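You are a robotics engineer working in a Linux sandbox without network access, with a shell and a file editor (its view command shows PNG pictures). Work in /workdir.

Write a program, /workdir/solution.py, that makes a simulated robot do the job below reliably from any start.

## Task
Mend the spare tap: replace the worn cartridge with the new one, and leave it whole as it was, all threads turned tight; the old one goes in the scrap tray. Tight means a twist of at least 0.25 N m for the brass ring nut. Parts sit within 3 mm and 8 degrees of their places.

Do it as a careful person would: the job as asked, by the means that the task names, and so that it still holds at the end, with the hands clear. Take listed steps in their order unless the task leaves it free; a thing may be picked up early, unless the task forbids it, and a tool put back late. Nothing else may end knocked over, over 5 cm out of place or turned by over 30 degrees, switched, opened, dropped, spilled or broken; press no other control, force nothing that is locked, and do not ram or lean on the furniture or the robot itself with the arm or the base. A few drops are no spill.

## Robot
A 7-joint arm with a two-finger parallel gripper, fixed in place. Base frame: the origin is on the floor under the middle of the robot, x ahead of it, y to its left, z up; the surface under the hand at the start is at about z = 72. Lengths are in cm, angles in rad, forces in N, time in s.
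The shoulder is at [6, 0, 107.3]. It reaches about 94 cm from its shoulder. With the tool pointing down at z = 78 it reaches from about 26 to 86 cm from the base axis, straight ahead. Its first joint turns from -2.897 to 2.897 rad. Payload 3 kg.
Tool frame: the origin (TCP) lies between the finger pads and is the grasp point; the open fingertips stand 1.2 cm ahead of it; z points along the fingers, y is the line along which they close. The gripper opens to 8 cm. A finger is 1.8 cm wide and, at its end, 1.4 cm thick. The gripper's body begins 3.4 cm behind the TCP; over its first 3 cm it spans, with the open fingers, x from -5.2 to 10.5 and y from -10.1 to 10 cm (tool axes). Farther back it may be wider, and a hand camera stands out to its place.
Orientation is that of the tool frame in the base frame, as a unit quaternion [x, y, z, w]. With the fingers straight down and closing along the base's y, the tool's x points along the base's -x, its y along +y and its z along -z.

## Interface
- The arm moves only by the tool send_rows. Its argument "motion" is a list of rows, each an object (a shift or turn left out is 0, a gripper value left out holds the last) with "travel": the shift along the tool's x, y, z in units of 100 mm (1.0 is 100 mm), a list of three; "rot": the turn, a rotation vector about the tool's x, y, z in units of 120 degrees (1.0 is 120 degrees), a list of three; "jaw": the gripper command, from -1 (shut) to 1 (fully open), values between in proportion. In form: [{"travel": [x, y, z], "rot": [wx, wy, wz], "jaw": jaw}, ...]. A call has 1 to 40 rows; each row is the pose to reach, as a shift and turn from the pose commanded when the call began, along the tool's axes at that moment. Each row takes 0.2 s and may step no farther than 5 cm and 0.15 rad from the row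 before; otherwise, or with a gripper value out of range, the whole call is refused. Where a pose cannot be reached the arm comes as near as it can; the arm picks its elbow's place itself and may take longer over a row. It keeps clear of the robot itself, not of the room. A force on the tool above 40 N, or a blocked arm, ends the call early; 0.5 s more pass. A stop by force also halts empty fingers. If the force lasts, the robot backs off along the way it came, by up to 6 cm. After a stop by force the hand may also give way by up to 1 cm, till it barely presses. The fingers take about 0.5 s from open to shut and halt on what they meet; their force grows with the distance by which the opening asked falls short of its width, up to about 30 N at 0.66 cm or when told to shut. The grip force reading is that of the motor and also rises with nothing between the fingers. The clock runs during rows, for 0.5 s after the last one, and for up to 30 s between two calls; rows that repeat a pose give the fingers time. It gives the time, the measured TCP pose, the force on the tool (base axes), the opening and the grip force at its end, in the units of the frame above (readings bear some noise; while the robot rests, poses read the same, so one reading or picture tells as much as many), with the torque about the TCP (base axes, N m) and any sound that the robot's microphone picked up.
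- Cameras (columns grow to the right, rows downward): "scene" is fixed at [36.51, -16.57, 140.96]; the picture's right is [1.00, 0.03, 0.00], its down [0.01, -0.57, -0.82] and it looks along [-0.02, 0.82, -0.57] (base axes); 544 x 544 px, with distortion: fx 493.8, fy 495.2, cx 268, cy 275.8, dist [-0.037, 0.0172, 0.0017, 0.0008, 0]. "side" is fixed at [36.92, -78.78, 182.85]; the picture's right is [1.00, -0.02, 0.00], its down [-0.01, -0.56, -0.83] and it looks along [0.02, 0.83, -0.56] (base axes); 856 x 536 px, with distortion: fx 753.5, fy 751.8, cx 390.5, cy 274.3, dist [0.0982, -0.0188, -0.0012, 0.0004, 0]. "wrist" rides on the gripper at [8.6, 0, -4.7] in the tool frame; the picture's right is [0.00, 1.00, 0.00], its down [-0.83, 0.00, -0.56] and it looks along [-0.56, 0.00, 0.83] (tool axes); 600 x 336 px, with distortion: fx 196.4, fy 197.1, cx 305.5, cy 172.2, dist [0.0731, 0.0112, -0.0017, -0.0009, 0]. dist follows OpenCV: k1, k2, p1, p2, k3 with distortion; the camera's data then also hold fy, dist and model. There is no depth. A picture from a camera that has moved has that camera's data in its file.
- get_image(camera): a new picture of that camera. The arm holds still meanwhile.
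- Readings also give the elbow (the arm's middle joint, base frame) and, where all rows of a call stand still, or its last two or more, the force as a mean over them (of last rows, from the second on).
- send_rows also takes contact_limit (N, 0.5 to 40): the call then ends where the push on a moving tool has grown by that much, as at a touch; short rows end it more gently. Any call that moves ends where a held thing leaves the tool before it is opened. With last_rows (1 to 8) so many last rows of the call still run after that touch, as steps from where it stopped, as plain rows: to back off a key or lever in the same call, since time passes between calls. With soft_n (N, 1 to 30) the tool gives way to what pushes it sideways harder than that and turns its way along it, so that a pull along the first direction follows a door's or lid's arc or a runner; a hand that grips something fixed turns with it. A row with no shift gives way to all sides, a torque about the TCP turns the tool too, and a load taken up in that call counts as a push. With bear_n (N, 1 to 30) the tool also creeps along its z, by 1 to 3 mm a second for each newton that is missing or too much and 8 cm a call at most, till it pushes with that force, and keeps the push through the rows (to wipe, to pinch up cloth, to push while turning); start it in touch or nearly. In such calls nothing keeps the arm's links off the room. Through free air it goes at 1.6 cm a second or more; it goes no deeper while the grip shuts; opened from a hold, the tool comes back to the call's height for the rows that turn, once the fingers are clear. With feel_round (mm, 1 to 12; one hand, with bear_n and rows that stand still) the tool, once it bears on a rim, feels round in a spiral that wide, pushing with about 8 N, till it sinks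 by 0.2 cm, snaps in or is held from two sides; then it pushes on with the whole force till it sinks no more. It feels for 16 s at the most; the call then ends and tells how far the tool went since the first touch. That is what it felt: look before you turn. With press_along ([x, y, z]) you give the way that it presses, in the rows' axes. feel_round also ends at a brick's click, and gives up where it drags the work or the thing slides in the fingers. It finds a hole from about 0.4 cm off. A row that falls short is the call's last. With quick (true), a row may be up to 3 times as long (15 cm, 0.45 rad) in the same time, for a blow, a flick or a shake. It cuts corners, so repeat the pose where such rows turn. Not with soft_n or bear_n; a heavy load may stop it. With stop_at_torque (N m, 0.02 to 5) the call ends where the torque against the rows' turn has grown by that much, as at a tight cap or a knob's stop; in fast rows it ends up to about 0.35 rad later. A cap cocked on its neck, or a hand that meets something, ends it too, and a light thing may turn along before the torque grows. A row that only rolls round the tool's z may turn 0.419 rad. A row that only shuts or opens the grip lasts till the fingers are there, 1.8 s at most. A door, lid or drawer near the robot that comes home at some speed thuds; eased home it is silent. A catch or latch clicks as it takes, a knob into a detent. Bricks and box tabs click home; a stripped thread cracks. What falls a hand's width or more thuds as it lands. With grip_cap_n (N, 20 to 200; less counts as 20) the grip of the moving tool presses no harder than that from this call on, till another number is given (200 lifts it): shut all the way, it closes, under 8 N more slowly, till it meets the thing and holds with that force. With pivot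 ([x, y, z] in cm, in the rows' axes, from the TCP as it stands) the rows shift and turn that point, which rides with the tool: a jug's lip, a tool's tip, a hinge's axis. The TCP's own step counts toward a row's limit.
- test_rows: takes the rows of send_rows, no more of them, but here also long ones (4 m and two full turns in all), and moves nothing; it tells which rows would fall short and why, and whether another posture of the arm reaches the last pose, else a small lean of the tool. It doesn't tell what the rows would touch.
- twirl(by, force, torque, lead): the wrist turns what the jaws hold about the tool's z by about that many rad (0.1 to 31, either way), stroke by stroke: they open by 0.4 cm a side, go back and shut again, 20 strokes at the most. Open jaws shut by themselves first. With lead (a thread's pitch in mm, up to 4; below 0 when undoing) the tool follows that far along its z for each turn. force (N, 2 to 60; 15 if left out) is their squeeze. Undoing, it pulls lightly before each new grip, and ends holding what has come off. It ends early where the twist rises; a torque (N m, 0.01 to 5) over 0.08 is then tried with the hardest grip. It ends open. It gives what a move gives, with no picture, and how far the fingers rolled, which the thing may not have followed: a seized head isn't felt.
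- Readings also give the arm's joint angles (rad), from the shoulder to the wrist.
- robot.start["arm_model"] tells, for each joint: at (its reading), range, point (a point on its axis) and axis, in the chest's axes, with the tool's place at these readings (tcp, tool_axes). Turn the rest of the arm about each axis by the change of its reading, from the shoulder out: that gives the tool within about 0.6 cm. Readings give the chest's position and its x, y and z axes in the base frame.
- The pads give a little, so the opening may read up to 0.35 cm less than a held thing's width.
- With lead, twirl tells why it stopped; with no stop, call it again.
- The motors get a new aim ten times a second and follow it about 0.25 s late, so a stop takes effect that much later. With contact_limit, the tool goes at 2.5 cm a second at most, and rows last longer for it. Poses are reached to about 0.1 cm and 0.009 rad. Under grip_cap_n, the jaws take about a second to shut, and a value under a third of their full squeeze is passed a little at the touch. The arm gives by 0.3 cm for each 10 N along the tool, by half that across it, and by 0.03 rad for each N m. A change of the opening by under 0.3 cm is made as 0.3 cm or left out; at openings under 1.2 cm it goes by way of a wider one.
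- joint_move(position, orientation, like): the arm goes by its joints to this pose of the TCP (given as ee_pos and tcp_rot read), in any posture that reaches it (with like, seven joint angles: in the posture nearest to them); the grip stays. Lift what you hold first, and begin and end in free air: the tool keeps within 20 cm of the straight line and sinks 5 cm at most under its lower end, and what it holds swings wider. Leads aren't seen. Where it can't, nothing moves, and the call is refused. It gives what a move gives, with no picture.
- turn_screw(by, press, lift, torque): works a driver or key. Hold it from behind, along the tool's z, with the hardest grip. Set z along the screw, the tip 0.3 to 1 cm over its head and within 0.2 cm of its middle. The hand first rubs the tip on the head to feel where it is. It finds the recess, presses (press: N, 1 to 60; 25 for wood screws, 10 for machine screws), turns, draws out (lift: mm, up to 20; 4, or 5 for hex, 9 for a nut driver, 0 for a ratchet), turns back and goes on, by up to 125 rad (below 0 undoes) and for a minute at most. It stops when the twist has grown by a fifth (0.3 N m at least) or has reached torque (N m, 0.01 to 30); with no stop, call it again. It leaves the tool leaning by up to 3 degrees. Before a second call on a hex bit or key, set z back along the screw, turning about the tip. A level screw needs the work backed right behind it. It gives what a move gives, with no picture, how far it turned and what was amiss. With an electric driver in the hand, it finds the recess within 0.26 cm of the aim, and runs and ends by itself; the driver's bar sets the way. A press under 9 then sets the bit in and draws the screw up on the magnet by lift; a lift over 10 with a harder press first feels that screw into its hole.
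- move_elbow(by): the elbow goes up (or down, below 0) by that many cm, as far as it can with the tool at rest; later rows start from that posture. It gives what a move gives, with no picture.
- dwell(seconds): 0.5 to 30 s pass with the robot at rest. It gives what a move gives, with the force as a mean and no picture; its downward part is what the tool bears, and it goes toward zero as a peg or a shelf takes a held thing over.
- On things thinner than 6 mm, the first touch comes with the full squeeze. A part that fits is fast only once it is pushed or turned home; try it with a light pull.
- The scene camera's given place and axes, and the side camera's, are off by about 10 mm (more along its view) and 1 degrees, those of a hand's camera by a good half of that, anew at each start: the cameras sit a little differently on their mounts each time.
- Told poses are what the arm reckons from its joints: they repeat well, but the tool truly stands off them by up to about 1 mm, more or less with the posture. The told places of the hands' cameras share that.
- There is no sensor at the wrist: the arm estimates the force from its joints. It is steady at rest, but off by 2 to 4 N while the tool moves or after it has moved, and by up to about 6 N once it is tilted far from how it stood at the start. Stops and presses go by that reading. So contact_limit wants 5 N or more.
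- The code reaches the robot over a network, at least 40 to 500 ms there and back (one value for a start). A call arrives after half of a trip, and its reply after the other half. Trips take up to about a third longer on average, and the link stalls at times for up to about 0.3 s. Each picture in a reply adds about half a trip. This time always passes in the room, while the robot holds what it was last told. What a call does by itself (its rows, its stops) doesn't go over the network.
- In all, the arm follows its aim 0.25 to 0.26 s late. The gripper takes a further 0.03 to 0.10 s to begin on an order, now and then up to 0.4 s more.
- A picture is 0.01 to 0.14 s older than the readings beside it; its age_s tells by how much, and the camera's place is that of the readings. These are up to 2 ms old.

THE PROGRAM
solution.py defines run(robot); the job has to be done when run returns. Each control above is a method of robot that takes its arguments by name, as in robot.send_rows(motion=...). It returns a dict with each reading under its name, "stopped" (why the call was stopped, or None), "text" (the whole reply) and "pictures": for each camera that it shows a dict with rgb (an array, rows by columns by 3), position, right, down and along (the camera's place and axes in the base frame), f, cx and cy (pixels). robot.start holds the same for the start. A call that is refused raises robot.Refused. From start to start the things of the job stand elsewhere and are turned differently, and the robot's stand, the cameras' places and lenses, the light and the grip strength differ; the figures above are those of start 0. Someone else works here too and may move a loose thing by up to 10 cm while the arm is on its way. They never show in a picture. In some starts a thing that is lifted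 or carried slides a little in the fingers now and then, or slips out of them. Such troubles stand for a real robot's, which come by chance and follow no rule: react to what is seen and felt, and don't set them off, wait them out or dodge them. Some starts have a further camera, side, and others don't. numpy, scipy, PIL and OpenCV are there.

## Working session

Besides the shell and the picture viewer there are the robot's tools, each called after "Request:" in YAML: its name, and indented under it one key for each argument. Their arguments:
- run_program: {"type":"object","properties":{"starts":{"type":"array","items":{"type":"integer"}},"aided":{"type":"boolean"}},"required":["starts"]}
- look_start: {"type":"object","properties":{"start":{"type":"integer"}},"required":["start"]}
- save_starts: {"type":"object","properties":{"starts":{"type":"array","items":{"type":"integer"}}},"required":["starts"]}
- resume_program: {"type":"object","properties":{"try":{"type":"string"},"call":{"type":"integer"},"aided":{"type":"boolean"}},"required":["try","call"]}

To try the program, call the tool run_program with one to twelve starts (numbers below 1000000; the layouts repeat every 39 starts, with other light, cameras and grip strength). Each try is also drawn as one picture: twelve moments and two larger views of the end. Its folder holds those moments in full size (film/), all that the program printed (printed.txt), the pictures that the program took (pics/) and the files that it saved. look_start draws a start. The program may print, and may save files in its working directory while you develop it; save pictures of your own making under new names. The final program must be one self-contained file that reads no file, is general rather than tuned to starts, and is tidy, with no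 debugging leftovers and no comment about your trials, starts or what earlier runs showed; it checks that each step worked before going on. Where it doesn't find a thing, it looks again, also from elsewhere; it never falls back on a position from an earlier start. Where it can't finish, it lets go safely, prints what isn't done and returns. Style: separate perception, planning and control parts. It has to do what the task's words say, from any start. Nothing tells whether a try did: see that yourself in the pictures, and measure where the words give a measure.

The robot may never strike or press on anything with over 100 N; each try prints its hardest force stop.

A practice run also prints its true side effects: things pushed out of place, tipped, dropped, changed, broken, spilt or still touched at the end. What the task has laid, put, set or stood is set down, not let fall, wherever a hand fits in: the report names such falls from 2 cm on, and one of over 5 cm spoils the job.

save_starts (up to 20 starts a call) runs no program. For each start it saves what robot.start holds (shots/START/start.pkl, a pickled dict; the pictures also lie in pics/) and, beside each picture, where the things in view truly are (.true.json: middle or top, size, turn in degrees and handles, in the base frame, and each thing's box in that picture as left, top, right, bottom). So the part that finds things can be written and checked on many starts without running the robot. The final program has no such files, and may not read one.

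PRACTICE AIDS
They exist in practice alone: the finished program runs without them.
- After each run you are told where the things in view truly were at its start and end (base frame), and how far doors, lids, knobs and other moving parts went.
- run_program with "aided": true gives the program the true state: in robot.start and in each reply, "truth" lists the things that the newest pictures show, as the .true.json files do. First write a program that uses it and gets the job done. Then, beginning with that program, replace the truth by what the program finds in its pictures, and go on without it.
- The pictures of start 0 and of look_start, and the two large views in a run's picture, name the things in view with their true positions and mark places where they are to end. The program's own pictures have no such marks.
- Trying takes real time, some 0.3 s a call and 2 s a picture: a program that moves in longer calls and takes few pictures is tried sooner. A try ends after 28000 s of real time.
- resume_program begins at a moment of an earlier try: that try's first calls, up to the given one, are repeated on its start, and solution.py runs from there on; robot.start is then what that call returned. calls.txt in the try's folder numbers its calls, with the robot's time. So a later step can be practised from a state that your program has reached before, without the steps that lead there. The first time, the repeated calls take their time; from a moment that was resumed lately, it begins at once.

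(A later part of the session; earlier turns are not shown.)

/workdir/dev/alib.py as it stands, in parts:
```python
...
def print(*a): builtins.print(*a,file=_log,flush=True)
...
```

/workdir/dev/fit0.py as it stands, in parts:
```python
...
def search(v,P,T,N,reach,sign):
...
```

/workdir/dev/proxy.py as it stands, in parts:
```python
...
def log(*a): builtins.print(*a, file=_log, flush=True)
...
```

View /workdir/runs/046_start135/film.png

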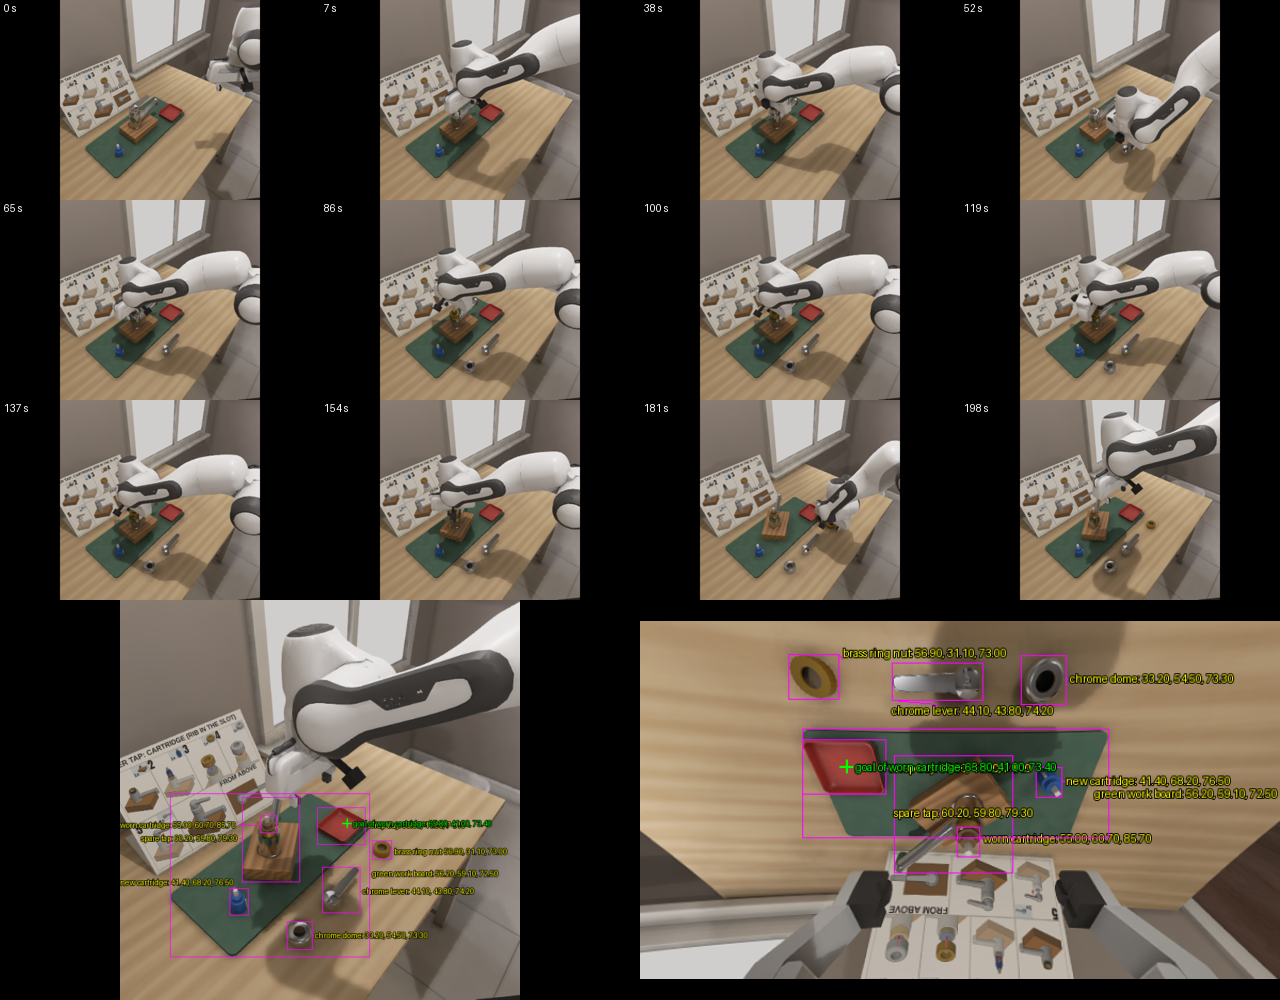

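```bash
cd /workdir && wc -l src/*.py && cat src/s0* src/s1* | head -330
```

```text
   91 src/s0_head.py
  217 src/s1_shapes.py
  145 src/s2_see.py
  232 src/s3_parts.py
  356 src/s4_plan.py
  279 src/s5_control.py
  308 src/s6_job.py
 1628 total
"""Mend the spare tap: strip it, change the cartridge and build it up again.

Lengths are in cm and angles in degrees unless a name says otherwise. The file has four parts:
the shapes of the things, perception, planning and control.
"""
from dataclasses import dataclass, replace
from itertools import chain, islice, product

import cv2
import numpy as np
from scipy.ndimage import gaussian_filter1d, maximum_filter1d
from scipy.optimize import least_squares
from scipy.spatial.transform import Rotation

UP = np.array([0.0, 0.0, 1.0])


class Trouble(Exception):
    """A step did not work and cannot be put right."""


def unit(vector):
    return vector / (np.linalg.norm(vector, axis=-1, keepdims=True) + 1e-12)


def heading(azimuth):
    """The level direction at this azimuth."""
    return np.array([np.cos(np.radians(azimuth)), np.sin(np.radians(azimuth)), 0.0])


def azimuth_of(vector):
    return float(np.degrees(np.arctan2(vector[1], vector[0])))


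def wrap(angle, period=360.0):
    return (angle + period / 2) % period - period / 2


def turn(axis, angle):
    """Rotation matrices about one axis, for one angle or many."""
    return Rotation.from_rotvec(np.multiply.outer(np.radians(angle), axis)).as_matrix()


def at_height(point, z):
    return np.array([point[0], point[1], z])


def lattice(*axes):
    return np.stack(np.meshgrid(*axes, indexing="ij"), -1).reshape(-1, len(axes))


def span(half, step):
    count = int(round(half / step))
    return step * np.arange(-count, count + 1)


@dataclass
class Pose:
    """A frame: its origin and its axes (as columns)."""

    p: np.ndarray
    R: np.ndarray

    def __matmul__(self, other):
        return Pose(self.p + self.R @ other.p, self.R @ other.R)

    def inverse(self):
        return Pose(-self.R.T @ self.p, self.R.T)

    def world(self, points):
        return np.asarray(points, float) @ self.R.T + self.p

    def local(self, points):
        return (np.asarray(points, float) - self.p) @ self.R

    def shifted(self, by):
        return Pose(self.p + by, self.R)

    @property
    def yaw(self):
        return azimuth_of(self.R[:, 0])

    @property
    def tilt(self):
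        return float(np.degrees(np.arccos(np.clip(self.R[2, 2], -1, 1))))


def standing(point, yaw):
    return Pose(np.asarray(point, float), turn(UP, yaw))


# ----------------------------------------------------------------------------------------------
# Shapes
# ----------------------------------------------------------------------------------------------

TABLE_Z = 72.0


@dataclass
class Slab:
    """A flat box with rounded edges; its frame lies in the middle of its underside."""

    length: float
    width: float
    height: float
    corner: float
    top_round: float
    foot_round: float

    def inset(self, local):
        """How far points lie inside the plan of the slab; negative outside."""
        return (np.array([self.length, self.width]) / 2 - np.abs(local[..., :2])).min(-1)

    def corners(self):
        return lattice([-0.5, 0.5], [-0.5, 0.5], [0.0, 1.0]) * [self.length, self.width, self.height]

    def outline(self, eye, count):
        """Points of the outline seen from `eye`, with their directions along and across it."""
        half = np.array([self.length, self.width, 0.0]) / 2
        out = np.repeat([[0.0, -1, 0], [1, 0, 0], [0, 1, 0], [-1, 0, 0]], count, 0)
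        along = np.cross(UP, out)
        share = np.tile((np.arange(count) + 0.5) * 2 / count - 1, 4)[:, None]
        points = out * half + along * (half - self.corner) * share
        near = ((eye - points) * out).sum(1) > 0
        radius = np.where(near, self.foot_round, self.top_round)[:, None]
        points = points - radius * out
        points[:, 2] = np.where(near, self.foot_round, self.height - self.top_round)
        across = unit(np.cross(along, points - eye))
        across *= np.sign((across * out).sum(1))[:, None]
        return points + radius * across, along, across


MAT = Slab(52.0, 24.0, 1.0, 2.5, 0.29, 0.12)
BLOCK = Slab(17.0, 12.0, 4.6, 0.7, 0.65, 0.56)
TRAY = Slab(11.0, 10.0, 2.2, 1.5, 0.1, 0.3)
MAT_Z = TABLE_Z + MAT.height
BLOCK_TOP_Z = MAT_Z + 4.5
TRAY_FLOOR_Z = MAT_Z + 0.4
TRAY_WALL = 0.6
TAP_ON_BLOCK = np.array([-2.0, 0.0, 0.0])
TRAY_ON_MAT = np.array([19.5, -6.0, MAT.height])
WORK_MIDDLE, WORK_HALF = np.array([0.0, -10.0]), np.array([44.0, 24.0])


def drum(points, radius, low, high, rounding=0.0):
    """Signed distance from an upright cylinder with a rounded top edge."""
    out = np.hypot(points[..., 0], points[..., 1]) - radius + rounding
    over = points[..., 2] - high + rounding
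    shell = np.hypot(np.maximum(out, 0), np.maximum(over, 0)) + np.minimum(np.maximum(out, over), 0)
    return np.maximum(shell - rounding, low - points[..., 2])


def brick(points, centre, half):
    return (np.abs(points - centre) - half).max(-1)


def lever_solids(points):
    """The lever has its blade towards x."""
    cap = np.linalg.norm(points - [0, 0, -0.45], axis=-1) - 3.95
    side = drum(points, 2.2, 0, 9) + 0.2 * np.clip(points[..., 2] - 1.95, 0, 1) ** 2
    hub = np.maximum(np.maximum(side, cap), -drum(points, 1.3, -1, 1.0))
    flat = (points - [1.8, 0, 2.7]) @ turn([0, -1, 0], 9.5)
    blade = np.maximum(drum(flat - np.clip(flat * [1, 0, 0], 0, 7.4), 1.15, -0.6, 0), -flat[..., 0])
    return {"chrome": np.minimum(hub, blade)}


def dome_solids(points):
    hollow = np.minimum(drum(points, 2.5, -1, 2.1), drum(points, 1.3, -1, 9))
    return {"chrome": np.maximum(drum(points, 2.75, 0, 2.55, 0.6), -hollow)}


def nut_solids(points):
    hollow = np.minimum(drum(points, 2.0, -1, 1.5), drum(points, 1.3, -1, 9))
    return {"brass": np.maximum(drum(points, 2.42, 0, 1.9), -hollow)}


def cartridge_solids(colour):
    """A cartridge has its rib towards x."""
    def solids(points):
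        body = np.minimum(drum(points, 1.75, 0, 3.6), drum(points, 1.2, 0, 5.0))
        stem, rib = brick(points, [0, 0, 5.9], [0.45, 0.45, 1.0]), brick(points, [1.7, 0, 1.6], [0.25, 0.2, 1.5])
        return {colour: body, "white": np.minimum(stem, rib)}
    return solids


class Skin:
    """Points spread evenly over a part, with their normals, materials and lines of sight."""

    SIGHTS = unit(lattice(*[np.linspace(-1, 1, 8)] * 3))

    def __init__(self, solids, spacing):
        def distance(points):
            return np.min(list(solids(points).values()), 0)

        def slope(points):
            return unit(np.stack([distance(points + d) - distance(points - d) for d in 0.01 * np.eye(3)], -1))

        askew = turn(unit(np.array([1.0, 2.0, 3.0])), 50)
        cells = lattice(*[span(12, 3 * spacing)] * 3) @ askew
        cells = cells[np.abs(distance(cells)) < 3 * spacing]
        grid = (cells[:, None] + lattice(*[span(spacing, spacing)] * 3) @ askew).reshape(-1, 3)
        points = grid[np.abs(distance(grid)) < spacing / 2]
        self.normals = slope(points)
        points = points - self.normals * distance(points)[:, None]
        on_face = np.abs(distance(points)) < 0.01
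        self.points, self.normals = points[on_face], self.normals[on_face]
        self.materials = list(solids(self.points))
        self.material = np.argmin(list(solids(self.points).values()), 0)
        self.weight = spacing ** 2 * np.where(np.array(self.materials)[self.material] == "white", 3.0, 1.0)
        self.open = self.normals @ self.SIGHTS.T > -0.2
        for length in (0.5, 0.9, 1.4, 2.0, 2.7, 3.5, 4.5):
            self.open &= distance((self.points + 0.1 * self.normals)[:, None] + length * self.SIGHTS) > 0
        self.inner = (self.normals[:, :2] * self.points[:, :2]).sum(1) < -1.5

    def clear(self, directions):
        """Whether the part itself leaves each point in sight from its direction."""
        cube = directions / np.abs(directions).max(-1, keepdims=True)
        cell = np.rint((cube + 1) * 3.5).astype(int) @ [64, 8, 1]
        return self.open[np.arange(len(self.points)), cell]


@dataclass(eq=False)
class Part:
    """A part of the tap; its frame lies in the middle of its foot.

    `middle` is the height of its bulk, `seat` that of its foot over the tap's when it is home,
    and `key` the azimuth that it must have on the tap, if any. `hold` is the height and width at
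    which the fingers take it for fitting, from one of its `sides`; `other_holds` serve to move it
    and are given as x, height and width.
    Let go, it rights itself from a tilt of up to `steady`.
    """

    name: str
    solids: object
    middle: float
    seat: float
    key: object
    hold: tuple
    sides: range
    other_holds: tuple
    steady: float

    def __post_init__(self):
        self.coarse, self.fine = Skin(self.solids, 0.6), Skin(self.solids, 0.22)
        self.centre = self.middle * UP
        self.radius = np.linalg.norm(self.fine.points - self.centre, axis=1).max()
        self.keyed = self.key is not None


CARTRIDGE = dict(middle=2.2, seat=9.2, key=-90.0, hold=(6.35, 0.9), sides=range(0, 360, 90),
                 other_holds=((0, 2.4, 3.5), (0, 5.2, 2.4), (0, 6.6, 1.05)), steady=12.0)
WORN = Part("worn cartridge", cartridge_solids("brown"), **CARTRIDGE)
NEW = Part("new cartridge", cartridge_solids("blue"), **CARTRIDGE)
NUT = Part("ring nut", nut_solids, middle=0.95, seat=11.3, key=None, hold=(1.7, 4.9), sides=range(0, 360, 15),
           other_holds=((0, 1.6, 4.9), (0, 0.95, 4.9), (0, 0.25, 4.9)), steady=35.0)
DOME = Part("dome", dome_solids, middle=1.3, seat=11.2, key=None, hold=(1.85, 5.5), sides=range(0, 360, 15),
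            other_holds=((0, 1.7, 5.5), (0, 0.85, 5.5)), steady=35.0)
LEVER = Part("lever", lever_solids, middle=2.0, seat=13.85, key=0.0, hold=(1.75, 4.4), sides=range(0, 360, 180),
             other_holds=((0, 1.75, 4.4), (0, 0.8, 4.4), (4.0, 2.8, 2.3)), steady=25.0)


def block_of(low, high, step):
    """Points that fill a box."""
    return lattice(*[np.linspace(a, b, int(np.ceil((b - a) / step)) + 1) for a, b in zip(low, high)])


def rod(start, end, radius):
    """Points that fill a level-ended rod."""
    disc = block_of([-radius, -radius, 0], [radius, radius, 0], 0.3)
    disc = disc[np.linalg.norm(disc, axis=1) <= radius]
    return (np.linspace(start, end, 30)[:, None] + disc).reshape(-1, 3)


def shell_of(box, step):
    """Points on the faces of a box, given by its lowest and highest corner."""
    points = block_of(*box, step)
    return points[(np.isclose(points, box[0]) | np.isclose(points, box[1])).any(1)]


FINGER_BOXES = np.array([[[-0.9, 0, -1.0], [0.9, 1.4, 1.2]], [[-1.1, 0.3, -3.4], [1.1, 2.8, -1.3]]])
PALM_BOXES = np.array([[[-3.2, -10.1, -9], [3.2, 10.1, -3.4]], [[3.2, -2, -11], [10.5, 2, -3.5]],
                       [[-5.25, -6, -9], [0, 6, -4.5]]])
FINGER = np.vstack([shell_of(box, 0.5) for box in FINGER_BOXES])
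PALM = np.vstack([shell_of(box, 1.0) for box in PALM_BOXES] + [shell_of([[-5.2, -5.2, -28], [5.2, 5.2, -9]], 1.8)])


def fingers(opening):
    """Points of each of the two fingers, in the tool's frame."""
    return [(FINGER + [0, opening / 2, 0]) * [1, side, 1] for side in (-1, 1)]


def hand(*openings):
    """Points of the whole hand with the fingers at each of these openings, in the tool's frame."""
    return np.vstack([PALM] + [finger for opening in openings for finger in fingers(opening)])


def gap_to_hand(points, opening):
    """How near the points, given in the tool's frame, come to the hand."""
    folded = np.column_stack([points[:, 0], np.abs(points[:, 1]), points[:, 2]])
    boxes = np.vstack([PALM_BOXES, FINGER_BOXES + [0, opening / 2, 0]])
    return min(brick(folded, (low + high) / 2, (high - low) / 2).min() for low, high in boxes)


TAP_BODY = rod([0, 0, 4.5], [0, 0, 12.6], 2.9)
TAP_TOP = rod([0, 0, 12.6], [0, 0, 18.0], 2.9)
SPOUT = np.vstack([rod([2, 0, 8.3], [16, 0, 11.8], 1.3), rod([2, 0, 6.1], [16, 0, 8.0], 1.3)])
LEAFLET = block_of([-32, 0, 0], [34, 26, 0], 0.3)
LEAFLET = LEAFLET + [0, 13, 0] + np.outer(np.minimum(2.0 * LEAFLET[:, 1], 28), UP)
```

```bash
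cd /workdir && cat src/s5* src/s6*
```

```text
# ----------------------------------------------------------------------------------------------
# Control
# ----------------------------------------------------------------------------------------------

FREE_PACE, CARRY_PACE, TOUCH_PACE = 3.5, 1.8, 0.4
THREAD, THREAD_LEAD = 1080.0, 0.2
TORQUE_SOUGHT, TORQUE_ENOUGH = 0.55, 0.42  # N m; both leave room for noise over the 0.25 asked for
SURVEY = ((2, -8, 32, -90), (0, -8, 22, -90), (-3, 0, 28, 0), (0, 0, 27, -90), (0, 0, 27, 180))
ATTEMPTS = 22


class Lost(Exception):
    """A part is no longer where it was thought to be."""

    def __init__(self, near, not_on_tap=False):
        super().__init__("a part went astray")
        self.near, self.not_on_tap = near, not_on_tap


class Arm:
    """The robot's controls and its latest readings."""

    def __init__(self, robot):
        self.robot, self.load, self.sounds = robot, None, []
        self.note(robot.start)

    def note(self, reply):
        self.pose = Pose(np.array(reply["ee_pos"], float), Rotation.from_quat(reply["tcp_rot"]).as_matrix())
        self.elbow_swing, self.wrist = np.degrees(reply["joint angles"])[[2, 6]]
        self.stance = stance_of(self.pose, self.wrist)
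        self.opening, self.force = reply["gripper_width"], np.array(reply["ft_force"], float)
        self.twist = reply["wrist_torque"][2]
        self.sounds += [line for line in reply.get("text", "").splitlines() if line.startswith("heard")]
        if self.load and self.opening < 0.3:
            self.load = None
            raise Lost(self.pose.p)
        return reply

    def heard(self, sound):
        return any(sound in line for line in self.sounds)

    def send(self, rows, **options):
        return self.note(self.robot.send_rows(motion=rows, **options))

    def row(self, stance):
        step = self.pose.inverse() @ frame_of(stance)
        turned = Rotation.from_matrix(step.R).as_rotvec(degrees=True)
        return {"travel": (step.p / 10).tolist(), "rot": (turned / 120).tolist()}

    def can_follow(self, stances):
        rows = [self.row(each) for each in spaced([self.stance, *stances], 3.0, 12.0, most=40)[1:]]
        try:
            return "fall short" not in self.robot.test_rows(motion=rows)["text"]
        except self.robot.Refused:
            return False

    def follow(self, stances, pace, **options):
        """Goes through the stances at `pace` cm a row; tells whether it was not stopped on the way."""
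        steps = spaced([self.stance, *stances], pace, 7.0)[1:]
        for batch in np.array_split(steps, 1 + len(steps) // 39):
            if self.send([self.row(each) for each in [*batch, batch[-1]]], **options)["stopped"]:
                return False
            if np.linalg.norm(self.pose.p - batch[-1][:3]) > 1.5:
                return False
        return True

    def feel(self, stance, limit=6, pace=TOUCH_PACE):
        """Goes gently towards a stance; tells whether it got there without meeting anything."""
        return self.follow([stance], pace, contact_limit=limit)

    def straighten(self):
        """Brings the elbow back over the line from the shoulder to the tool, which stays where it is."""
        posture = np.radians([azimuth_of(self.pose.p - SHOULDER), 0, 0, 115, 0, 65, self.wrist])
        self.note(self.robot.joint_move(position=self.pose.p.tolist(), like=posture.tolist(),
                                        orientation=Rotation.from_matrix(self.pose.R).as_quat().tolist()))

    def jaws(self, opening):
        self.send([{"jaw": opening / 4 - 1}] * 3)

    def close_on(self, *loads):
        """Shuts the fingers; tells whether they hold one of these, going by its width, or else opens them."""
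        before = self.opening
        self.jaws(0)
        self.load = next((load for load in loads if -0.4 < self.opening - load.width < 0.35), None)
        if self.load is None:
            self.jaws(min(before, OPEN))
        return self.load is not None

    def let_go(self, opening):
        """Takes the push off the tool, then opens."""
        self.load = None
        if self.force[2] > 8:
            self.follow([raised(self.stance, 0.02 * self.force[2])], TOUCH_PACE)
        self.jaws(opening)

    def roll(self, angle, lead, step, **options):
        """Turns the downward tool about the vertical, following a thread of this lead; tells how far it turned."""
        before = self.stance[3]
        angles = np.linspace(0, angle, int(np.ceil(abs(angle) / step - 1e-6)) + 1)[1:] if abs(angle) > 0.1 else [0.0]
        self.send([{"travel": [0, 0, -lead * each / 3600], "rot": [0, 0, -each / 120]} for each in angles], **options)
        return self.stance[3] - before

    def twirl(self, angle):
        """Screws the nut down with a light grip, till it resists; tells how far the fingers turned."""
        reply = self.note(self.robot.twirl(by=float(np.radians(angle)), force=15, lead=10 * THREAD_LEAD))
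        return abs(np.degrees(float(reply.get("fingers rolled", np.radians(angle)))))

    def picture(self, camera="wrist"):
        return self.robot.get_image(camera=camera)["pictures"][camera]


class Scout:
    """Takes the hand's camera round and keeps the scene up to date."""

    def __init__(self, arm):
        self.arm, self.mount, self.wood, self.scene = arm, np.zeros(6), None, None
        self.found_unmoved = None

    def travel(self, goal):
        """Goes round everything to over `goal`; an elbow that has swung aside is first put right, high up."""
        arm = self.arm
        if abs(arm.elbow_swing) > 70 and not arm.load:
            self.cross(overhead(azimuth_of(arm.pose.p - SHOULDER)))
            arm.straighten()
        self.cross(goal)

    def cross(self, goal):
        """Follows a route to over `goal`; held up on the way, it tries again from higher up."""
        arm, relief = self.arm, Relief(self.scene)
        pace = CARRY_PACE if arm.load else FREE_PACE
        for _ in range(3):
            if arm.follow(relief.route(arm.stance, goal, arm.opening, arm.load), pace):
                return
            goal = raised(goal, 3)
            arm.follow([drawn_in(raised(arm.stance, 3))], CARRY_PACE)
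        raise Trouble("the arm was held up on its way")

    def view(self):
        return View(self.arm.picture(), self.mount, map(self.arm.pose.world, fingers(self.arm.opening)))

    def view_from(self, point, azimuth):
        self.travel(downward(point, azimuth))
        return self.view()

    def graded(self, views, part):
        """The views, made ready for finding this part."""
        scene = self.scene
        clutter = [cloud[::7] for cloud in scene.fixtures()] + [scene.bench.tap.world(TAP_TOP)] + scene.clouds(part)
        for view in views:
            grade_colours(view, self.wood, scene.bench, clutter)
        return views

    def find_mat(self):
        """Rough poses of the mat: from where the hand is, and then from a look all round."""
        arm = self.arm
        views = [View(arm.picture("scene")), self.view()]
        yield search_mat(views, arm.pose.p)
        for bearing in (25, 55, 85):
            stance = overhead(bearing)
            arm.follow([raised(arm.stance, max(stance[2] - arm.stance[2], 0)), stance], FREE_PACE)
            views.append(self.view())
        yield search_mat(views, overhead(55)[:3])

    def survey(self):
        """Measures the bench and the camera's mount, and finds the new cartridge."""
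        for mat in self.find_mat():
            views = mat and self.measure_bench(mat)
            if views:
                break
        else:
            raise Trouble("the tap was not found")
        bench = self.scene.bench
        self.wood = wood_colour(views[0], bench.mat)
        self.scene.bare = [spot for spot in bench.mat.world(TABLE_SPOTS) if is_bare(views, self.wood, spot)]
        self.scene.bare += list(bench.mat.world(MAT_SPOTS))
        place = bench.mat.world([-16, 0, 0])
        sighting = find_part(NEW, self.graded(views, NEW), bench, place, 13)
        if sighting.credible and find_rib(views, sighting.pose.p) is not None:
            self.record(NEW, sighting.pose, views)
        elif not (self.locate(NEW, sighting.pose.p if sighting.credible else place)
                  or self.locate(NEW, place, far=True)):
            raise Trouble("the new cartridge was not found")

    def measure_bench(self, mat):
        """Looks at the mat from several sides; gives the views if they show it and the block."""
        def set_up(mat, block):
            self.scene = Scene(Bench(mat, block, mat @ standing(TRAY_ON_MAT, 0)))

        set_up(mat, mat.shifted(MAT.height * UP))
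        views = []
        for *point, azimuth in SURVEY:
            tap = self.scene.bench.tap
            views.append(self.view_from(tap.world(point), tap.yaw + azimuth))
            if len(views) == 1:
                mat, mat_fit = search_slab(views[0], MAT, mat, views[0].green, 8, 10)
                block, block_fit = search_slab(views[0], BLOCK, mat.shifted(MAT.height * UP), 1 - views[0].green, 8, 14)
                if min(mat_fit, block_fit) < 0.25:
                    return None
                set_up(mat, block)
        fitted = fit_slabs(views, [MAT, BLOCK], [mat, block], self.mount, True)
        if fitted is None:
            return None
        set_up(*fitted[0])
        self.mount = fitted[1]
        return views

    def measure_tap(self):
        """Finds the tap anew, for it slides on the mat while it is worked on."""
        bench = self.scene.bench
        for point, reach in (([0, 0, 23], 1.6), ([0, -8, 27], 11)):
            view = self.view_from(bench.tap.world(point), bench.tap.yaw - 90)
            block, fit = search_slab(view, BLOCK, bench.block, 1 - view.green, reach, 20)
            fitted = fit > 0.25 and fit_slabs([view], [BLOCK], [block], self.mount, False)
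            if fitted:
                bench.block = fitted[0][0]
                return
        raise Trouble("the tap could not be measured")

    def measure_tray(self):
        bench = self.scene.bench
        for point in ([-5, -3, 25], [-5, -8, 32]):
            view = self.view_from(bench.tray.world(point), bench.mat.yaw - 90)
            tray, fit = search_slab(view, TRAY, bench.tray, view.red, 11, 20)
            if fit > 0.3:
                bench.tray = tray
                return
        raise Trouble("the scrap tray was not found")

    def record(self, part, pose, views):
        """Notes where a part lies; the new cartridge's turn counts as known only once its rib was seen."""
        self.scene.loose[part] = pose
        if part is NEW:
            rib = find_rib(views, pose.p) if pose.tilt < 5 else None
            if rib is None and pose.tilt < 5:
                rib = find_rib(views + self.views_round(pose.p, aside=13), pose.p)
            self.scene.rib_seen = rib is not None
            if self.scene.rib_seen:
                self.scene.loose[part] = standing(pose.p, rib)

    def views_round(self, point, aside=0):
        """Views of a place from three sides; with the hand `aside`, from farther out and between those."""
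        tap = self.scene.bench.tap.p
        point = at_height(point, tap[2] + (22.5 if np.linalg.norm((point - tap)[:2]) < 22 else 17))
        azimuths = azimuth_of(point - SHOULDER) + WRIST_ZERO - np.array([84, -36, -156])
        return [self.view_from(point + aside * heading(azimuth + 95), azimuth)
                for azimuth in azimuths[::1 if self.arm.wrist > -36 else -1]]

    def look_round(self, part, point):
        """Looks at a place from three sides; gives the views and what they show of the part."""
        views = self.graded(self.views_round(point), part)
        return views, find_part(part, views, self.scene.bench, point, 12)

    def locate(self, part, near, far=False):
        """Searches the table for a part around a point, or `far` and wide; tells whether it was found."""
        before = self.scene.loose.pop(part, None)
        places = self.scene.bench.mat.world(lattice(span(36, 18), [-27, -10, 7], [0.0]))
        distances = np.linalg.norm((places - near)[:, :2], axis=1)
        for point in places[np.argsort(distances)] if far else [near]:
            views, sighting = self.look_round(part, point)
            middle = sighting.pose.world(part.centre)
            if sighting.credible and np.linalg.norm((middle - point)[:2]) > 5:
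                views, sighting = self.look_round(part, middle)
            if sighting.credible and self.scene.bench.within(sighting.pose.p):
                self.record(part, sighting.pose, views)
                if before and np.linalg.norm(before.p - sighting.pose.p) < 0.5:
                    self.found_unmoved = self.scene.loose[part]
                return True
        return False

    def confirm(self, part):
        """Checks from where the hand is that a part lies as thought, unless a single view can't be trusted to."""
        pose = self.scene.loose[part]
        if blends_in(part, pose) or pose is self.found_unmoved:
            return
        sighting = find_again(part, self.graded([self.view()], part)[0], self.scene.bench, pose)
        if not sighting.credible or np.linalg.norm(sighting.pose.p - pose.p) > (1.1 if part is LEVER else 0.8):
            raise Lost(pose.world(part.centre))


class Job:
    """The steps of the repair."""

    def __init__(self, robot):
        self.arm = Arm(robot)
        self.scout = Scout(self.arm)
        self.engaged = THREAD

    @property
    def scene(self):
        return self.scout.scene

    def see_through(self, step, part):
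        """Repeats a step till it tells that it is done, finding the part again whenever it gets lost."""
        for _ in range(ATTEMPTS):
            try:
                if step(part):
                    return
            except Lost as lost:
                self.recover(part, lost)
        raise Trouble(f"the {part.name} would not go where it should")

    def recover(self, part, lost):
        """Looks for a part; one that isn't seen nearby is first taken to have fallen back onto the tap."""
        self.withdraw()
        if part in self.scene.stack:
            self.scene.stack.remove(part)
        if self.scout.locate(part, lost.near):
            return
        if not lost.not_on_tap:
            self.scene.stack.append(part)
        elif not self.scout.locate(part, lost.near, far=True):
            raise Trouble(f"the {part.name} could not be found")

    def withdraw(self):
        self.arm.follow([backed(self.arm.stance, 3), drawn_in(backed(self.arm.stance, APPROACH))], CARRY_PACE)
        if self.arm.opening < OPEN - 0.3:
            self.arm.jaws(OPEN)

    def ready(self, part):
        """The way to take a part for fitting, if it stands ready for that."""
        if part in self.scene.loose and (part is not NEW or self.scene.rib_seen):
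            return fitting_load(part, self.scene)
        return None

    def set_aside(self, part):
        """Gets a part off the tap and upright where it can be taken for fitting."""
        if part in self.scene.stack:
            self.take_off(part)
            self.put_down(parking_spots(part, self.scene, self.arm.pose.p))
        elif not self.ready(part):
            self.stand_up(part)
        return self.ready(part) is not None

    def scrap(self, part):
        """Tells whether a part lies in the tray, or else takes it there; from the tap it goes round the spout."""
        self.scout.measure_tray()
        if self.scene.in_tray(part):
            return True
        if part in self.scene.stack:
            self.take_off(part)
            self.scout.travel(np.r_[self.scene.bench.tap.world([3, -10.5, 7]), self.arm.stance[3:]])
            self.put_down(tray_spots(self.scene))
        elif not self.carry(part, tray_spots(self.scene), upright=False):
            self.stand_up(part)
        return False

    def install(self, part):
        """Puts a part on the tap and makes it fast; one that won't go is set aside and measured anew."""
        arm, load = self.arm, self.ready(part)
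        if load is None:
            self.set_aside(part)
            return False
        self.scout.measure_tap()
        self.pick(load)
        if not self.insert(part, fitting_stance(part, load.grip, self.scene)):
            self.pull_free()
            self.put_down(parking_spots(part, self.scene, arm.pose.p))
            raise Lost(self.scene.loose[part].p)
        self.scene.stack.append(part)
        fast = self.screw_down() if part is NUT else self.press_home(part)
        self.withdraw()
        return fast

    def take_off(self, part):
        arm, scene = self.arm, self.scene
        self.scout.measure_tap()
        holds = [part.hold] + [(height, width) for x, height, width in part.other_holds if x == 0]
        loads = [Load(part, Pose(height * UP, tool_axes([0, 0, 0])), width) for height, width in holds]
        stance = fitting_stance(part, loads[0].grip, scene)
        if part is NUT:
            stance[3] += wrist_angle(stance) - 95
        self.scout.travel(stance)
        arm.feel(stance, limit=8, pace=0.8)
        if not arm.close_on(*loads):
            raise Lost(stance[:3], not_on_tap=True)
        if part is NUT:
            self.unscrew()
        else:
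            self.pull_free()
        scene.stack.remove(part)

    def pull_free(self):
        """Lifts the held part a little and checks that the tap doesn't come along."""
        arm, low = self.arm, self.arm.stance
        arm.follow([raised(low, 0.9)], 0.3)
        if arm.force[2] < -8:
            arm.feel(low)
            arm.let_go(OPEN)
            raise Lost(low[:3])

    def unscrew(self):
        """Turns the held nut back, stroke by stroke, till a light pull lifts it.

        At the thread's start it may be cocked; there a stroke ends where it binds, lest the tap turn along.
        """
        arm, load = self.arm, self.arm.load
        for _ in range(12):
            low = arm.stance
            if self.engaged < -40:
                if arm.feel(raised(low, 0.8), pace=0.1):
                    return
                arm.follow([low], TOUCH_PACE)
            if arm.wrist < 0:
                arm.let_go(6.5)
                arm.roll(arm.wrist - 109, 0, 22)
                if not arm.close_on(load):
                    raise Lost(low[:3])
            guard = {"stop_at_torque": 0.3} if self.engaged < 150 else {}
            self.engaged -= arm.roll(min(arm.wrist + 200, 290), THREAD_LEAD, 15, **guard)
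        arm.let_go(OPEN)
        raise Trouble("the ring nut would not come off")

    def pick(self, load):
        """Takes up a loose part, looking again on the way down in case it has been moved."""
        arm, part = self.arm, load.part
        stance = stance_of(self.scene.loose[part] @ load.grip)
        self.scout.travel(backed(stance, APPROACH))
        if load.opening < OPEN:
            arm.jaws(load.opening)
        just_clear = 2.0 - load.grip.local(part.fine.points)[:, 2].min()
        for back in (APPROACH, min(just_clear, APPROACH - 1.5)):
            arm.follow([backed(stance, back)], CARRY_PACE)
            self.scout.confirm(part)
        arm.feel(stance, limit=8, pace=0.6)
        if np.linalg.norm(arm.pose.p - stance[:3]) > 0.5 or not arm.close_on(load):
            raise Lost(arm.pose.p)
        del self.scene.loose[part]

    def stand_up(self, part):
        """Brings a loose part nearer to upright at a bare spot; if it is hemmed in, room is made first."""
        middle = self.scene.loose[part].world(part.centre)
        if not self.carry(part, parking_spots(part, self.scene, middle), upright=True):
            raise Lost(middle if self.clear_round(part) else middle + self.nudge(part))

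    def carry(self, part, spots, upright):
        """Takes a part to one of the spots by the best way that the arm can follow; tells whether there was one."""
        arm, scene = self.arm, self.scene
        relief, left_behind = Relief(scene), Relief(scene, part)
        ways = (islice(shifts(part, scene, spots, upright, range(0, 360, step)), 20) for step in (15, 4))
        for load, options in chain.from_iterable(ways):
            pick = stance_of(scene.loose[part] @ load.grip)
            there = [*relief.route(arm.stance, backed(pick, APPROACH), OPEN, None), pick]
            for landing in options if arm.can_follow(there) else []:
                if arm.can_follow([*there, *left_behind.route(pick, landing.stance, load.width, load), landing.stance]):
                    self.pick(load)
                    self.land(landing)
                    return True
        return False

    def clear_round(self, part):
        """Carries off another part that lies close to this one; tells whether any was tried."""
        middle = self.scene.loose[part].world(part.centre)
        for other in self.scene.neighbours(part):
            spots = [spot for spot in parking_spots(other, self.scene, middle) if np.linalg.norm(spot - middle) > 16]
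            try:
                if self.carry(other, spots, upright=True):
                    return True
            except Lost as lost:
                self.recover(other, lost)
                return True
        return False

    def nudge(self, part):
        """Pushes a part towards open ground with the shut fingers, if there is a way; gives the push."""
        arm, scene = self.arm, self.scene
        for first, last in nudges(part, scene):
            above = backed(first, APPROACH)
            if arm.can_follow([*Relief(scene).route(arm.stance, above, OPEN, None), first, last]):
                self.scout.travel(above)
                arm.jaws(0)
                arm.follow([above], CARRY_PACE)
                if arm.feel(first, limit=8, pace=0.6):
                    arm.feel(last, limit=10)
                return (last - first)[:3]
        return np.zeros(3)

    def put_down(self, spots):
        """Sets the held part down at the first of the spots that will do, without tilting it."""
        arm, scene = self.arm, self.scene
        azimuths = scene.bench.mat.yaw + np.array([0, 180, -90, -45])
        azimuths = azimuths[np.argsort(np.abs(wrap(azimuths - arm.stance[3])))]
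        options = list(landings(arm.load, stance_of(arm.load.grip)[4], azimuths, spots, scene, Relief(scene)))
        if not options:
            raise Trouble(f"there is no room to put the {arm.load.part.name} down")
        self.land(min(options, key=lambda landing: landing.drop))

    def land(self, landing):
        """Lowers the held part till it touches, lets it go and sees how it has come to rest."""
        arm, load = self.arm, self.arm.load
        self.scout.travel(landing.stance)
        arm.feel(raised(landing.stance, -1.2 if landing.drop < 0.1 else 0))
        arm.let_go(opening_for(load.width))
        if landing.pose.tilt > 2 or landing.drop > 0.3 or load.part is NEW:
            raise Lost(landing.pose.world(load.part.centre))
        self.scene.loose[load.part] = standing(landing.pose.p, landing.pose.yaw)
        self.withdraw()
        self.scout.confirm(load.part)

    def insert(self, part, home):
        """Lowers the held part onto the tap, feeling for the way in; tells whether it went down."""
        arm = self.arm
        rest = raised(home, THREAD_LEAD * THREAD / 360) if part is NUT else home
        self.scout.travel(rest)
        arm.sounds.clear()
        arm.feel(raised(rest, -0.6))
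        if arm.stance[2] > rest[2] + 0.4:
            arm.send([{}] * 3, bear_n=8, feel_round=4)
        return arm.stance[2] < rest[2] + (0.4 if part is NUT else 0.8)

    def press_home(self, part):
        """Pushes a part onto its seat and lets go; the dome and the lever must be heard to snap in."""
        arm = self.arm
        arm.send([{}] * 10, bear_n=16, soft_n=3)
        if part is not NEW and not arm.heard("snap"):
            arm.send([{}] * 10, bear_n=30, soft_n=3)
        arm.let_go(opening_for(arm.load.width))
        return part is NEW or arm.heard("snap")

    def screw_down(self):
        """Runs the nut down most of its thread, then tightens it; tells whether both worked."""
        arm, load = self.arm, replace(self.arm.load, grip=Pose(NUT.hold[0] * UP, tool_axes([0, 0, 0])))
        arm.let_go(OPEN)
        self.scout.measure_tap()
        stance = fitting_stance(NUT, load.grip, self.scene)
        self.scout.travel(stance)
        arm.feel(raised(stance, THREAD_LEAD * THREAD / 360), limit=8, pace=0.8)
        self.engaged = 0.0
        for _ in range(3):
            self.engaged += arm.twirl(THREAD - 60 - self.engaged)
            if self.engaged > THREAD - 180:
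                return self.tighten(load)
        return False

    def tighten(self, load):
        """Turns the nut on in small steps, watching the torque against its reading at rest."""
        arm = self.arm
        for _ in range(3):
            at_rest = [arm.twist]
            arm.roll(arm.wrist + 80, 0, 22)
            at_rest.append(arm.twist)
            if not arm.close_on(load):
                return False
            zero, peak = np.mean([*at_rest, arm.twist]), 0.0
            for _ in range(80):
                before = arm.twist
                self.engaged = min(self.engaged - arm.roll(-2, THREAD_LEAD, 2), THREAD)
                peak = max(peak, (before + arm.twist) / 2 - zero)
                if peak >= TORQUE_SOUGHT:
                    break
            arm.let_go(OPEN)
            if peak >= TORQUE_ENOUGH:
                return True
        return False

    def stand_clear(self):
        """Sets down whatever is still held and lifts the hand away from the work."""
        arm = self.arm
        if arm.load:
            try:
                self.put_down(parking_spots(arm.load.part, self.scene, arm.pose.p))
            except (Trouble, Lost):
                if arm.load:
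                    arm.feel(raised(arm.stance, TABLE_Z - arm.stance[2]))
        arm.let_go(OPEN)
        if self.scene:
            self.withdraw()
            self.scout.travel(downward(self.scene.bench.tap.world([0, -14, 32]), self.scene.bench.tap.yaw - 90))


def run(robot):
    job = Job(robot)
    steps = [(f"take off the {part.name}", job.set_aside, part) for part in (LEVER, DOME, NUT)]
    steps += [("put the worn cartridge in the scrap tray", job.scrap, WORN)]
    steps += [(f"fit the {part.name}", job.install, part) for part in (NEW, NUT, DOME, LEVER)]
    try:
        job.scout.survey()
        while steps:
            job.see_through(*steps[0][1:])
            print("Done:", steps.pop(0)[0])
    except Exception as trouble:
        print(f"Stopped: {trouble}. Not done:", "; ".join(step[0] for step in steps))
    try:
        job.stand_clear()
    except (Trouble, Lost, robot.Refused) as trouble:
        print(f"The hand could not be taken clear: {trouble}")
```

```bash
cd /workdir && cat src/s2* ; grep -n "torque grew" runs/046_start135/log.txt | head -2 | cut -c1-600
```

```text
# ----------------------------------------------------------------------------------------------
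# Perception
# ----------------------------------------------------------------------------------------------


def soft(value, width):
    return 0.5 + 0.5 * np.tanh(value / width)


def disc(size):
    return cv2.getStructuringElement(cv2.MORPH_ELLIPSE, (int(size) | 1, int(size) | 1))


def lookup(image, pixels):
    """Interpolated values of an image at pixel positions; zero outside of it."""
    flat = pixels.reshape(-1, 2).astype(np.float32)
    padded = np.vstack([flat, np.zeros((1024 - len(flat) % 1024, 2), np.float32)])
    values = cv2.remap(image, padded.reshape(-1, 1024, 2), None, cv2.INTER_LINEAR)
    return values.reshape(len(padded), -1)[:len(flat)].reshape(pixels.shape[:-1] + image.shape[2:])


class View:
    """One picture with its camera and the points of the fingers that it shows."""

    def __init__(self, picture, mount=np.zeros(6), fingers=()):
        self.rgb, self.fingers, self.grades = picture["rgb"].astype(np.float32), list(fingers), {}
        axes = np.column_stack([picture["right"], picture["down"], picture["along"]])
        self.told = Pose(np.array(picture["position"], float), Rotation.from_matrix(axes).as_matrix())
        self.focal = np.array([picture["f"], picture.get("fy", picture["f"])])
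        self.centre = np.array([picture["cx"], picture["cy"]])
        self.lens = np.array(picture.get("dist", np.zeros(5)), float)
        self.size = np.array(self.rgb.shape[1::-1])
        self.remount(mount)
        logs = np.log(cv2.GaussianBlur(self.rgb, (0, 0), 0.7) + 6)
        self.redness, self.blueness = logs[..., 0] - logs[..., 1], logs[..., 2] - logs[..., 1]
        self.green = soft(-self.redness - self.blueness - 0.22, 0.06) * soft(0.03 - self.redness, 0.05)
        self.red = soft(self.redness - 0.45, 0.1) * soft(self.redness + self.blueness - 0.35, 0.1)

    def remount(self, mount):
        """Corrects the told place of the camera by a shift and a rotation vector (rad)."""
        self.pose = self.told @ Pose(mount[:3], Rotation.from_rotvec(mount[3:]).as_matrix())

    def project(self, points):
        local = self.pose.local(points)
        depth = np.maximum(local[..., 2], 0.01)
        x, y = np.clip(local[..., 0] / depth, -3, 3), np.clip(local[..., 1] / depth, -3, 3)
        k1, k2, p1, p2, k3 = self.lens
        square = x * x + y * y
        gain = np.maximum(1 + square * (k1 + square * (k2 + square * k3)), 0.8)
        bent = [x * gain + 2 * p1 * x * y + p2 * (square + 2 * x * x),
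                y * gain + 2 * p2 * x * y + p1 * (square + 2 * y * y)]
        return np.stack(bent, -1) * self.focal + self.centre

    def shows(self, pixels, margin=0):
        return ((pixels > margin) & (pixels < self.size - 1 - margin)).all(-1)


def search_mat(views, around):
    """Rough pose of the mat, by matching its plan to the pictures laid flat on the table."""
    steps = span(100, 1.0)
    floor = np.append(lattice(steps, steps) + around[:2], np.full((len(steps) ** 2, 1), MAT_Z), 1)
    plan = sum(lookup(np.dstack([v.green, v.red]), v.project(floor)) for v in views) / len(views)
    plan = plan.reshape(len(steps), len(steps), 2)
    reach = span(34, 1.0)
    patch = lattice(reach, reach, [0.0]).reshape(len(reach), len(reach), 3)
    best = (-np.inf, None)
    for yaw in np.arange(0, 360, 3.0):
        local = patch @ turn(UP, yaw)
        tray = soft(TRAY.inset(local - TRAY_ON_MAT), 1.0)
        green = 2.0 * soft(MAT.inset(local), 1.0) * (1 - tray) - soft(MAT.inset(local) + 4, 1.0)
        fit = cv2.matchTemplate(plan, np.dstack([green, 2.0 * tray]).astype(np.float32), cv2.TM_CCORR)
        if fit.max() > best[0]:
            cell = np.array(np.unravel_index(fit.argmax(), fit.shape)) + len(reach) // 2
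            best = (fit.max(), standing(at_height(around[:2] + steps[cell], TABLE_Z), yaw))
    return best[1] if best[0] > 150 else None


def search_slab(view, slab, guess, shade, half, twist):
    """Pose near `guess` at which `shade` is high just inside a slab's outline and low outside."""
    best, fit = guess, 0.0
    for reach, step, swing in ((half, 0.8, twist), (0.9, 0.3, 3.0), (0.3, 0.1, 1.0)):
        moves = lattice(span(reach, step), span(reach, step), span(swing, 5 * step))
        points, _, across = slab.outline(best.local(view.pose.p), 10)
        rim = np.stack([points - across * (0.2 + step / 2), points + across * (0.2 + step / 2)])
        placed = np.einsum("nij,skj->nski", turn(UP, best.yaw + moves[:, 2]), rim)
        pixels = view.project(placed + (best.p + moves * [1, 1, 0])[:, None, None])
        values, seen = lookup(shade, pixels), view.shows(pixels).all(1)
        fits = ((values[:, 0] - values[:, 1]) * seen).mean(1)
        move, fit = moves[fits.argmax()], fits.max()
        best = standing(best.p + move * [1, 1, 0], best.yaw + move[2])
    return best, fit


def trace_outline(view, slab, pose, reach):
    """Edges between green and not green near a slab's outline: which, where and their normals."""
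    points, along, across = slab.outline(pose.local(view.pose.p), 40)
    pixels = view.project(pose.world(points))
    tangent = unit(view.project(pose.world(points + 0.01 * along)) - pixels)
    normal = tangent[:, ::-1] * [1, -1]
    normal *= np.sign(((view.project(pose.world(points + 0.01 * across)) - pixels) * normal).sum(1))[:, None]
    if slab is not MAT:
        normal = -normal
    offsets = span(reach + 3, 0.5)
    line = pixels[:, None] + offsets[:, None] * normal[:, None]
    profile = np.mean([lookup(view.rgb[..., 0], line + k * tangent[:, None]) for k in (-1, 0, 1)], 0)
    slope = 2 * gaussian_filter1d(profile, 1.5, axis=1, order=1)
    green = lookup(view.green, line)
    strength = slope[:, 6:-6] * ((green[:, :-12] > 0.5) & (green[:, 12:] < 0.5))
    peak = strength.argmax(1) + 6
    before, top, after = (slope[np.arange(len(peak)), peak + k] for k in (-1, 0, 1))
    found = (strength.max(1) > 4) & (top >= before) & (top >= after) & view.shows(pixels, reach + 4)
    offset = offsets[peak] + 0.25 * (before - after) / (before - 2 * top + after - 1e-9)
    return found, (pixels + offset[:, None] * normal)[found], normal[found]


def fit_slabs(views, slabs, poses, mount, free_mount):
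    """Fits the poses of slabs, and the camera's mount if it is free, to their edges in the views."""
    values = np.concatenate([mount] + [[*pose.p[:2], pose.yaw] for pose in poses])
    first = 0 if free_mount else 6

    def unpack(free):
        values[first:] = free
        for view in views:
            view.remount(values[:6])
        return [standing([x, y, pose.p[2]], yaw) for (x, y, yaw), pose in zip(values[6:].reshape(-1, 3), poses)]

    def misfit(free):
        errors = []
        for slab, pose, traced in zip(slabs, unpack(free), edges):
            for view, (found, pixels, normals) in zip(views, traced):
                points = slab.outline(pose.local(view.pose.p), 40)[0][found]
                errors.append(((view.project(pose.world(points)) - pixels) * normals).sum(1))
        return np.concatenate(errors)

    for reach in (9, 5, 3, 2) if free_mount else (4, 2):
        edges = [[trace_outline(view, slab, pose, reach) for view in views]
                 for slab, pose in zip(slabs, unpack(values[first:]))]
        if min(sum(found.sum() for found, _, _ in traced) for traced in edges) < 25:
            return None
        result = least_squares(misfit, values[first:].copy(), loss="cauchy", f_scale=reach / 6)
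        fitted = unpack(result.x)
    return (fitted, values[:6].copy()) if np.median(np.abs(result.fun)) < 0.6 else None

69: 59 t139 roll<unscrew<take_off        n20 [-0.06 -0.1  86.49] [143   0   0] q3 -3 q7 87 F[-3 -2 -1] w 4.81  Tz -0.14 stopped in row 2: the torque grew by the amount asked; the c 
72: 62 t143 roll<unscrew<take_off        n20 [-0.01 -0.11 86.49] [156   0   0] q3 -1 q7 74 F[-1 -1 -1] w 4.81  Tz -0.15 stopped in row 3: the torque grew by the amount asked; the c 
```

```bash
cd /workdir && cat > dev/us.py <<'EOF'
import sys,re,glob
for r in sorted(sys.argv[1:]):
    try: L=open(r+'/log.txt').read().splitlines()
    except Exception: continue
    out=[];prev=None
    for l in L:
        m=re.search(r'\[\s*(-?[\d.]+)\s+(-?[\d.]+)\s+(-?[\d.]+)\s*\]\s+\[\s*(-?\d+)',l)
        if not m: continue
        z=float(m.group(3)); az=int(m.group(4))
        f=re.search(r'F\[\s*(-?\d+)\s+(-?\d+)\s+(-?\d+)',l)
        if 'feel<unscrew' in l:
            out.append('P(%.2f %s%s)'%(z-prev[0],f.group(3),' S' if 'stop' in l else ''))
        elif 'roll<unscrew' in l and az>prev[1]-20:
            out.append('%d%s'%(az-prev[1],'!' if 'stop' in l else ''))
        prev=(z,az)
    if out: print(r[5:],' '.join(out))
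EOF
python dev/us.py $(for n in 03[0-9] 04[0-9]; do echo runs/${n}_start*; done) | awk '{ $2="";$3="";$4=""; print}' | cut -c1-150
```

```text
035_start57    290 38! 257 P(0.86 -2)
036_start60    284 P(0.77 -1)
036_start61    288 P(0.77 -1)
036_start62    290 P(0.83 0)
036_start63    287 P(0.75 -2)
036_start64    290 P(0.73 0)
036_start65    290 P(0.76 0)
036_start66    291 P(0.81 -2)
036_start68    283 P(0.84 0)
036_start69    290 P(0.75 -2)
036_start70    290 P(0.82 -4)
036_start71    283 P(0.78 -2)
037_start62    289 P(0.86 -2)
037_start72    290 P(0.84 0)
037_start73    290 P(0.77 -1)
037_start74    290 P(0.85 -2)
037_start75    287 P(0.74 -3) P(0.83 -2)
037_start76    290 P(0.85 -1)
038_start77    289 P(0.80 1)
038_start78    285 P(0.81 0)
038_start79    290 P(0.82 -3)
038_start80    288 P(0.75 0)
038_start81    290 P(0.73 -1)
038_start82    290 P(0.55 1)
038_start83    290 P(0.88 -1)
038_start84    290 P(0.79 -1)
039_start60    284 P(0.85 -1)
039_start63    285 P(0.76 -2)
039_start85    285 P(0.90 -3)
039_start86    285 282 P(0.77 -3)
039_start87    288 P(0.84 0)
039_start88    291 P(0.82 -2)
039_start89    290 P(0.81 -2)
039_start90    284 P(0.78 -2)
039_start91    287 P(0.74 -1)
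039_start92    291 P(0.56 -4)
040_start60    284 P(0.84 -2)
040_start88    290 P(0.82 -1)
040_start89    290 P(0.82 -2)
041_start100    289 P(0.80 -1)
041_start101    290 P(0.81 -4)
041_start102    286 P(0.78 -1)
041_start103    290 P(0.64 -4)
041_start104    290 P(0.77 -2)
041_start105    291 P(0.80 -2)
041_start106    290 P(0.84 -1)
041_start107    286 P(0.87 -2)
041_start108    290 P(0.84 -2)
041_start109    291 P(0.86 -3)
041_start110    283 P(0.77 0)
041_start111    290 P(0.81 0)
042_start112    290 P(0.80 0)
042_start113    290 P(0.79 -2)
042_start114    290 P(0.85 0)
042_start115    284 P(0.80 -4)
042_start116    290 P(0.76 -2)
042_start117    289 P(0.77 -2)
042_start118    290 P(0.79 -1)
042_start119    286 P(0.82 -2)
042_start120    287 P(0.79 0)
042_start121    287 P(0.83 -2)
042_start122    289 P(0.79 -3)
042_start123    291 P(0.80 -2)
046_start124    286 P(0.80 1)
046_start125    283 P(0.78 -2)
046_start126    289 P(0.78 -1)
046_start127    290 P(0.85 -3)
046_start128    290 P(0.85 0)
046_start129    284 P(0.78 -2)
046_start130    290 P(0.80 -1)
046_start131    291 P(0.59 -3)
046_start132    289 P(0.86 -3)
046_start133    290 P(0.90 -2)
046_start134    290 P(0.85 0)
046_start135    290 P(0.57 -2 S) 7! P(0.00 -2 S) 13! P(0.00 -1 S) 15! P(0.00 0 S) 13! P(0.00 -1 S) 10! P(0.00 -3 S) 240 P(0.66 -2)
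```

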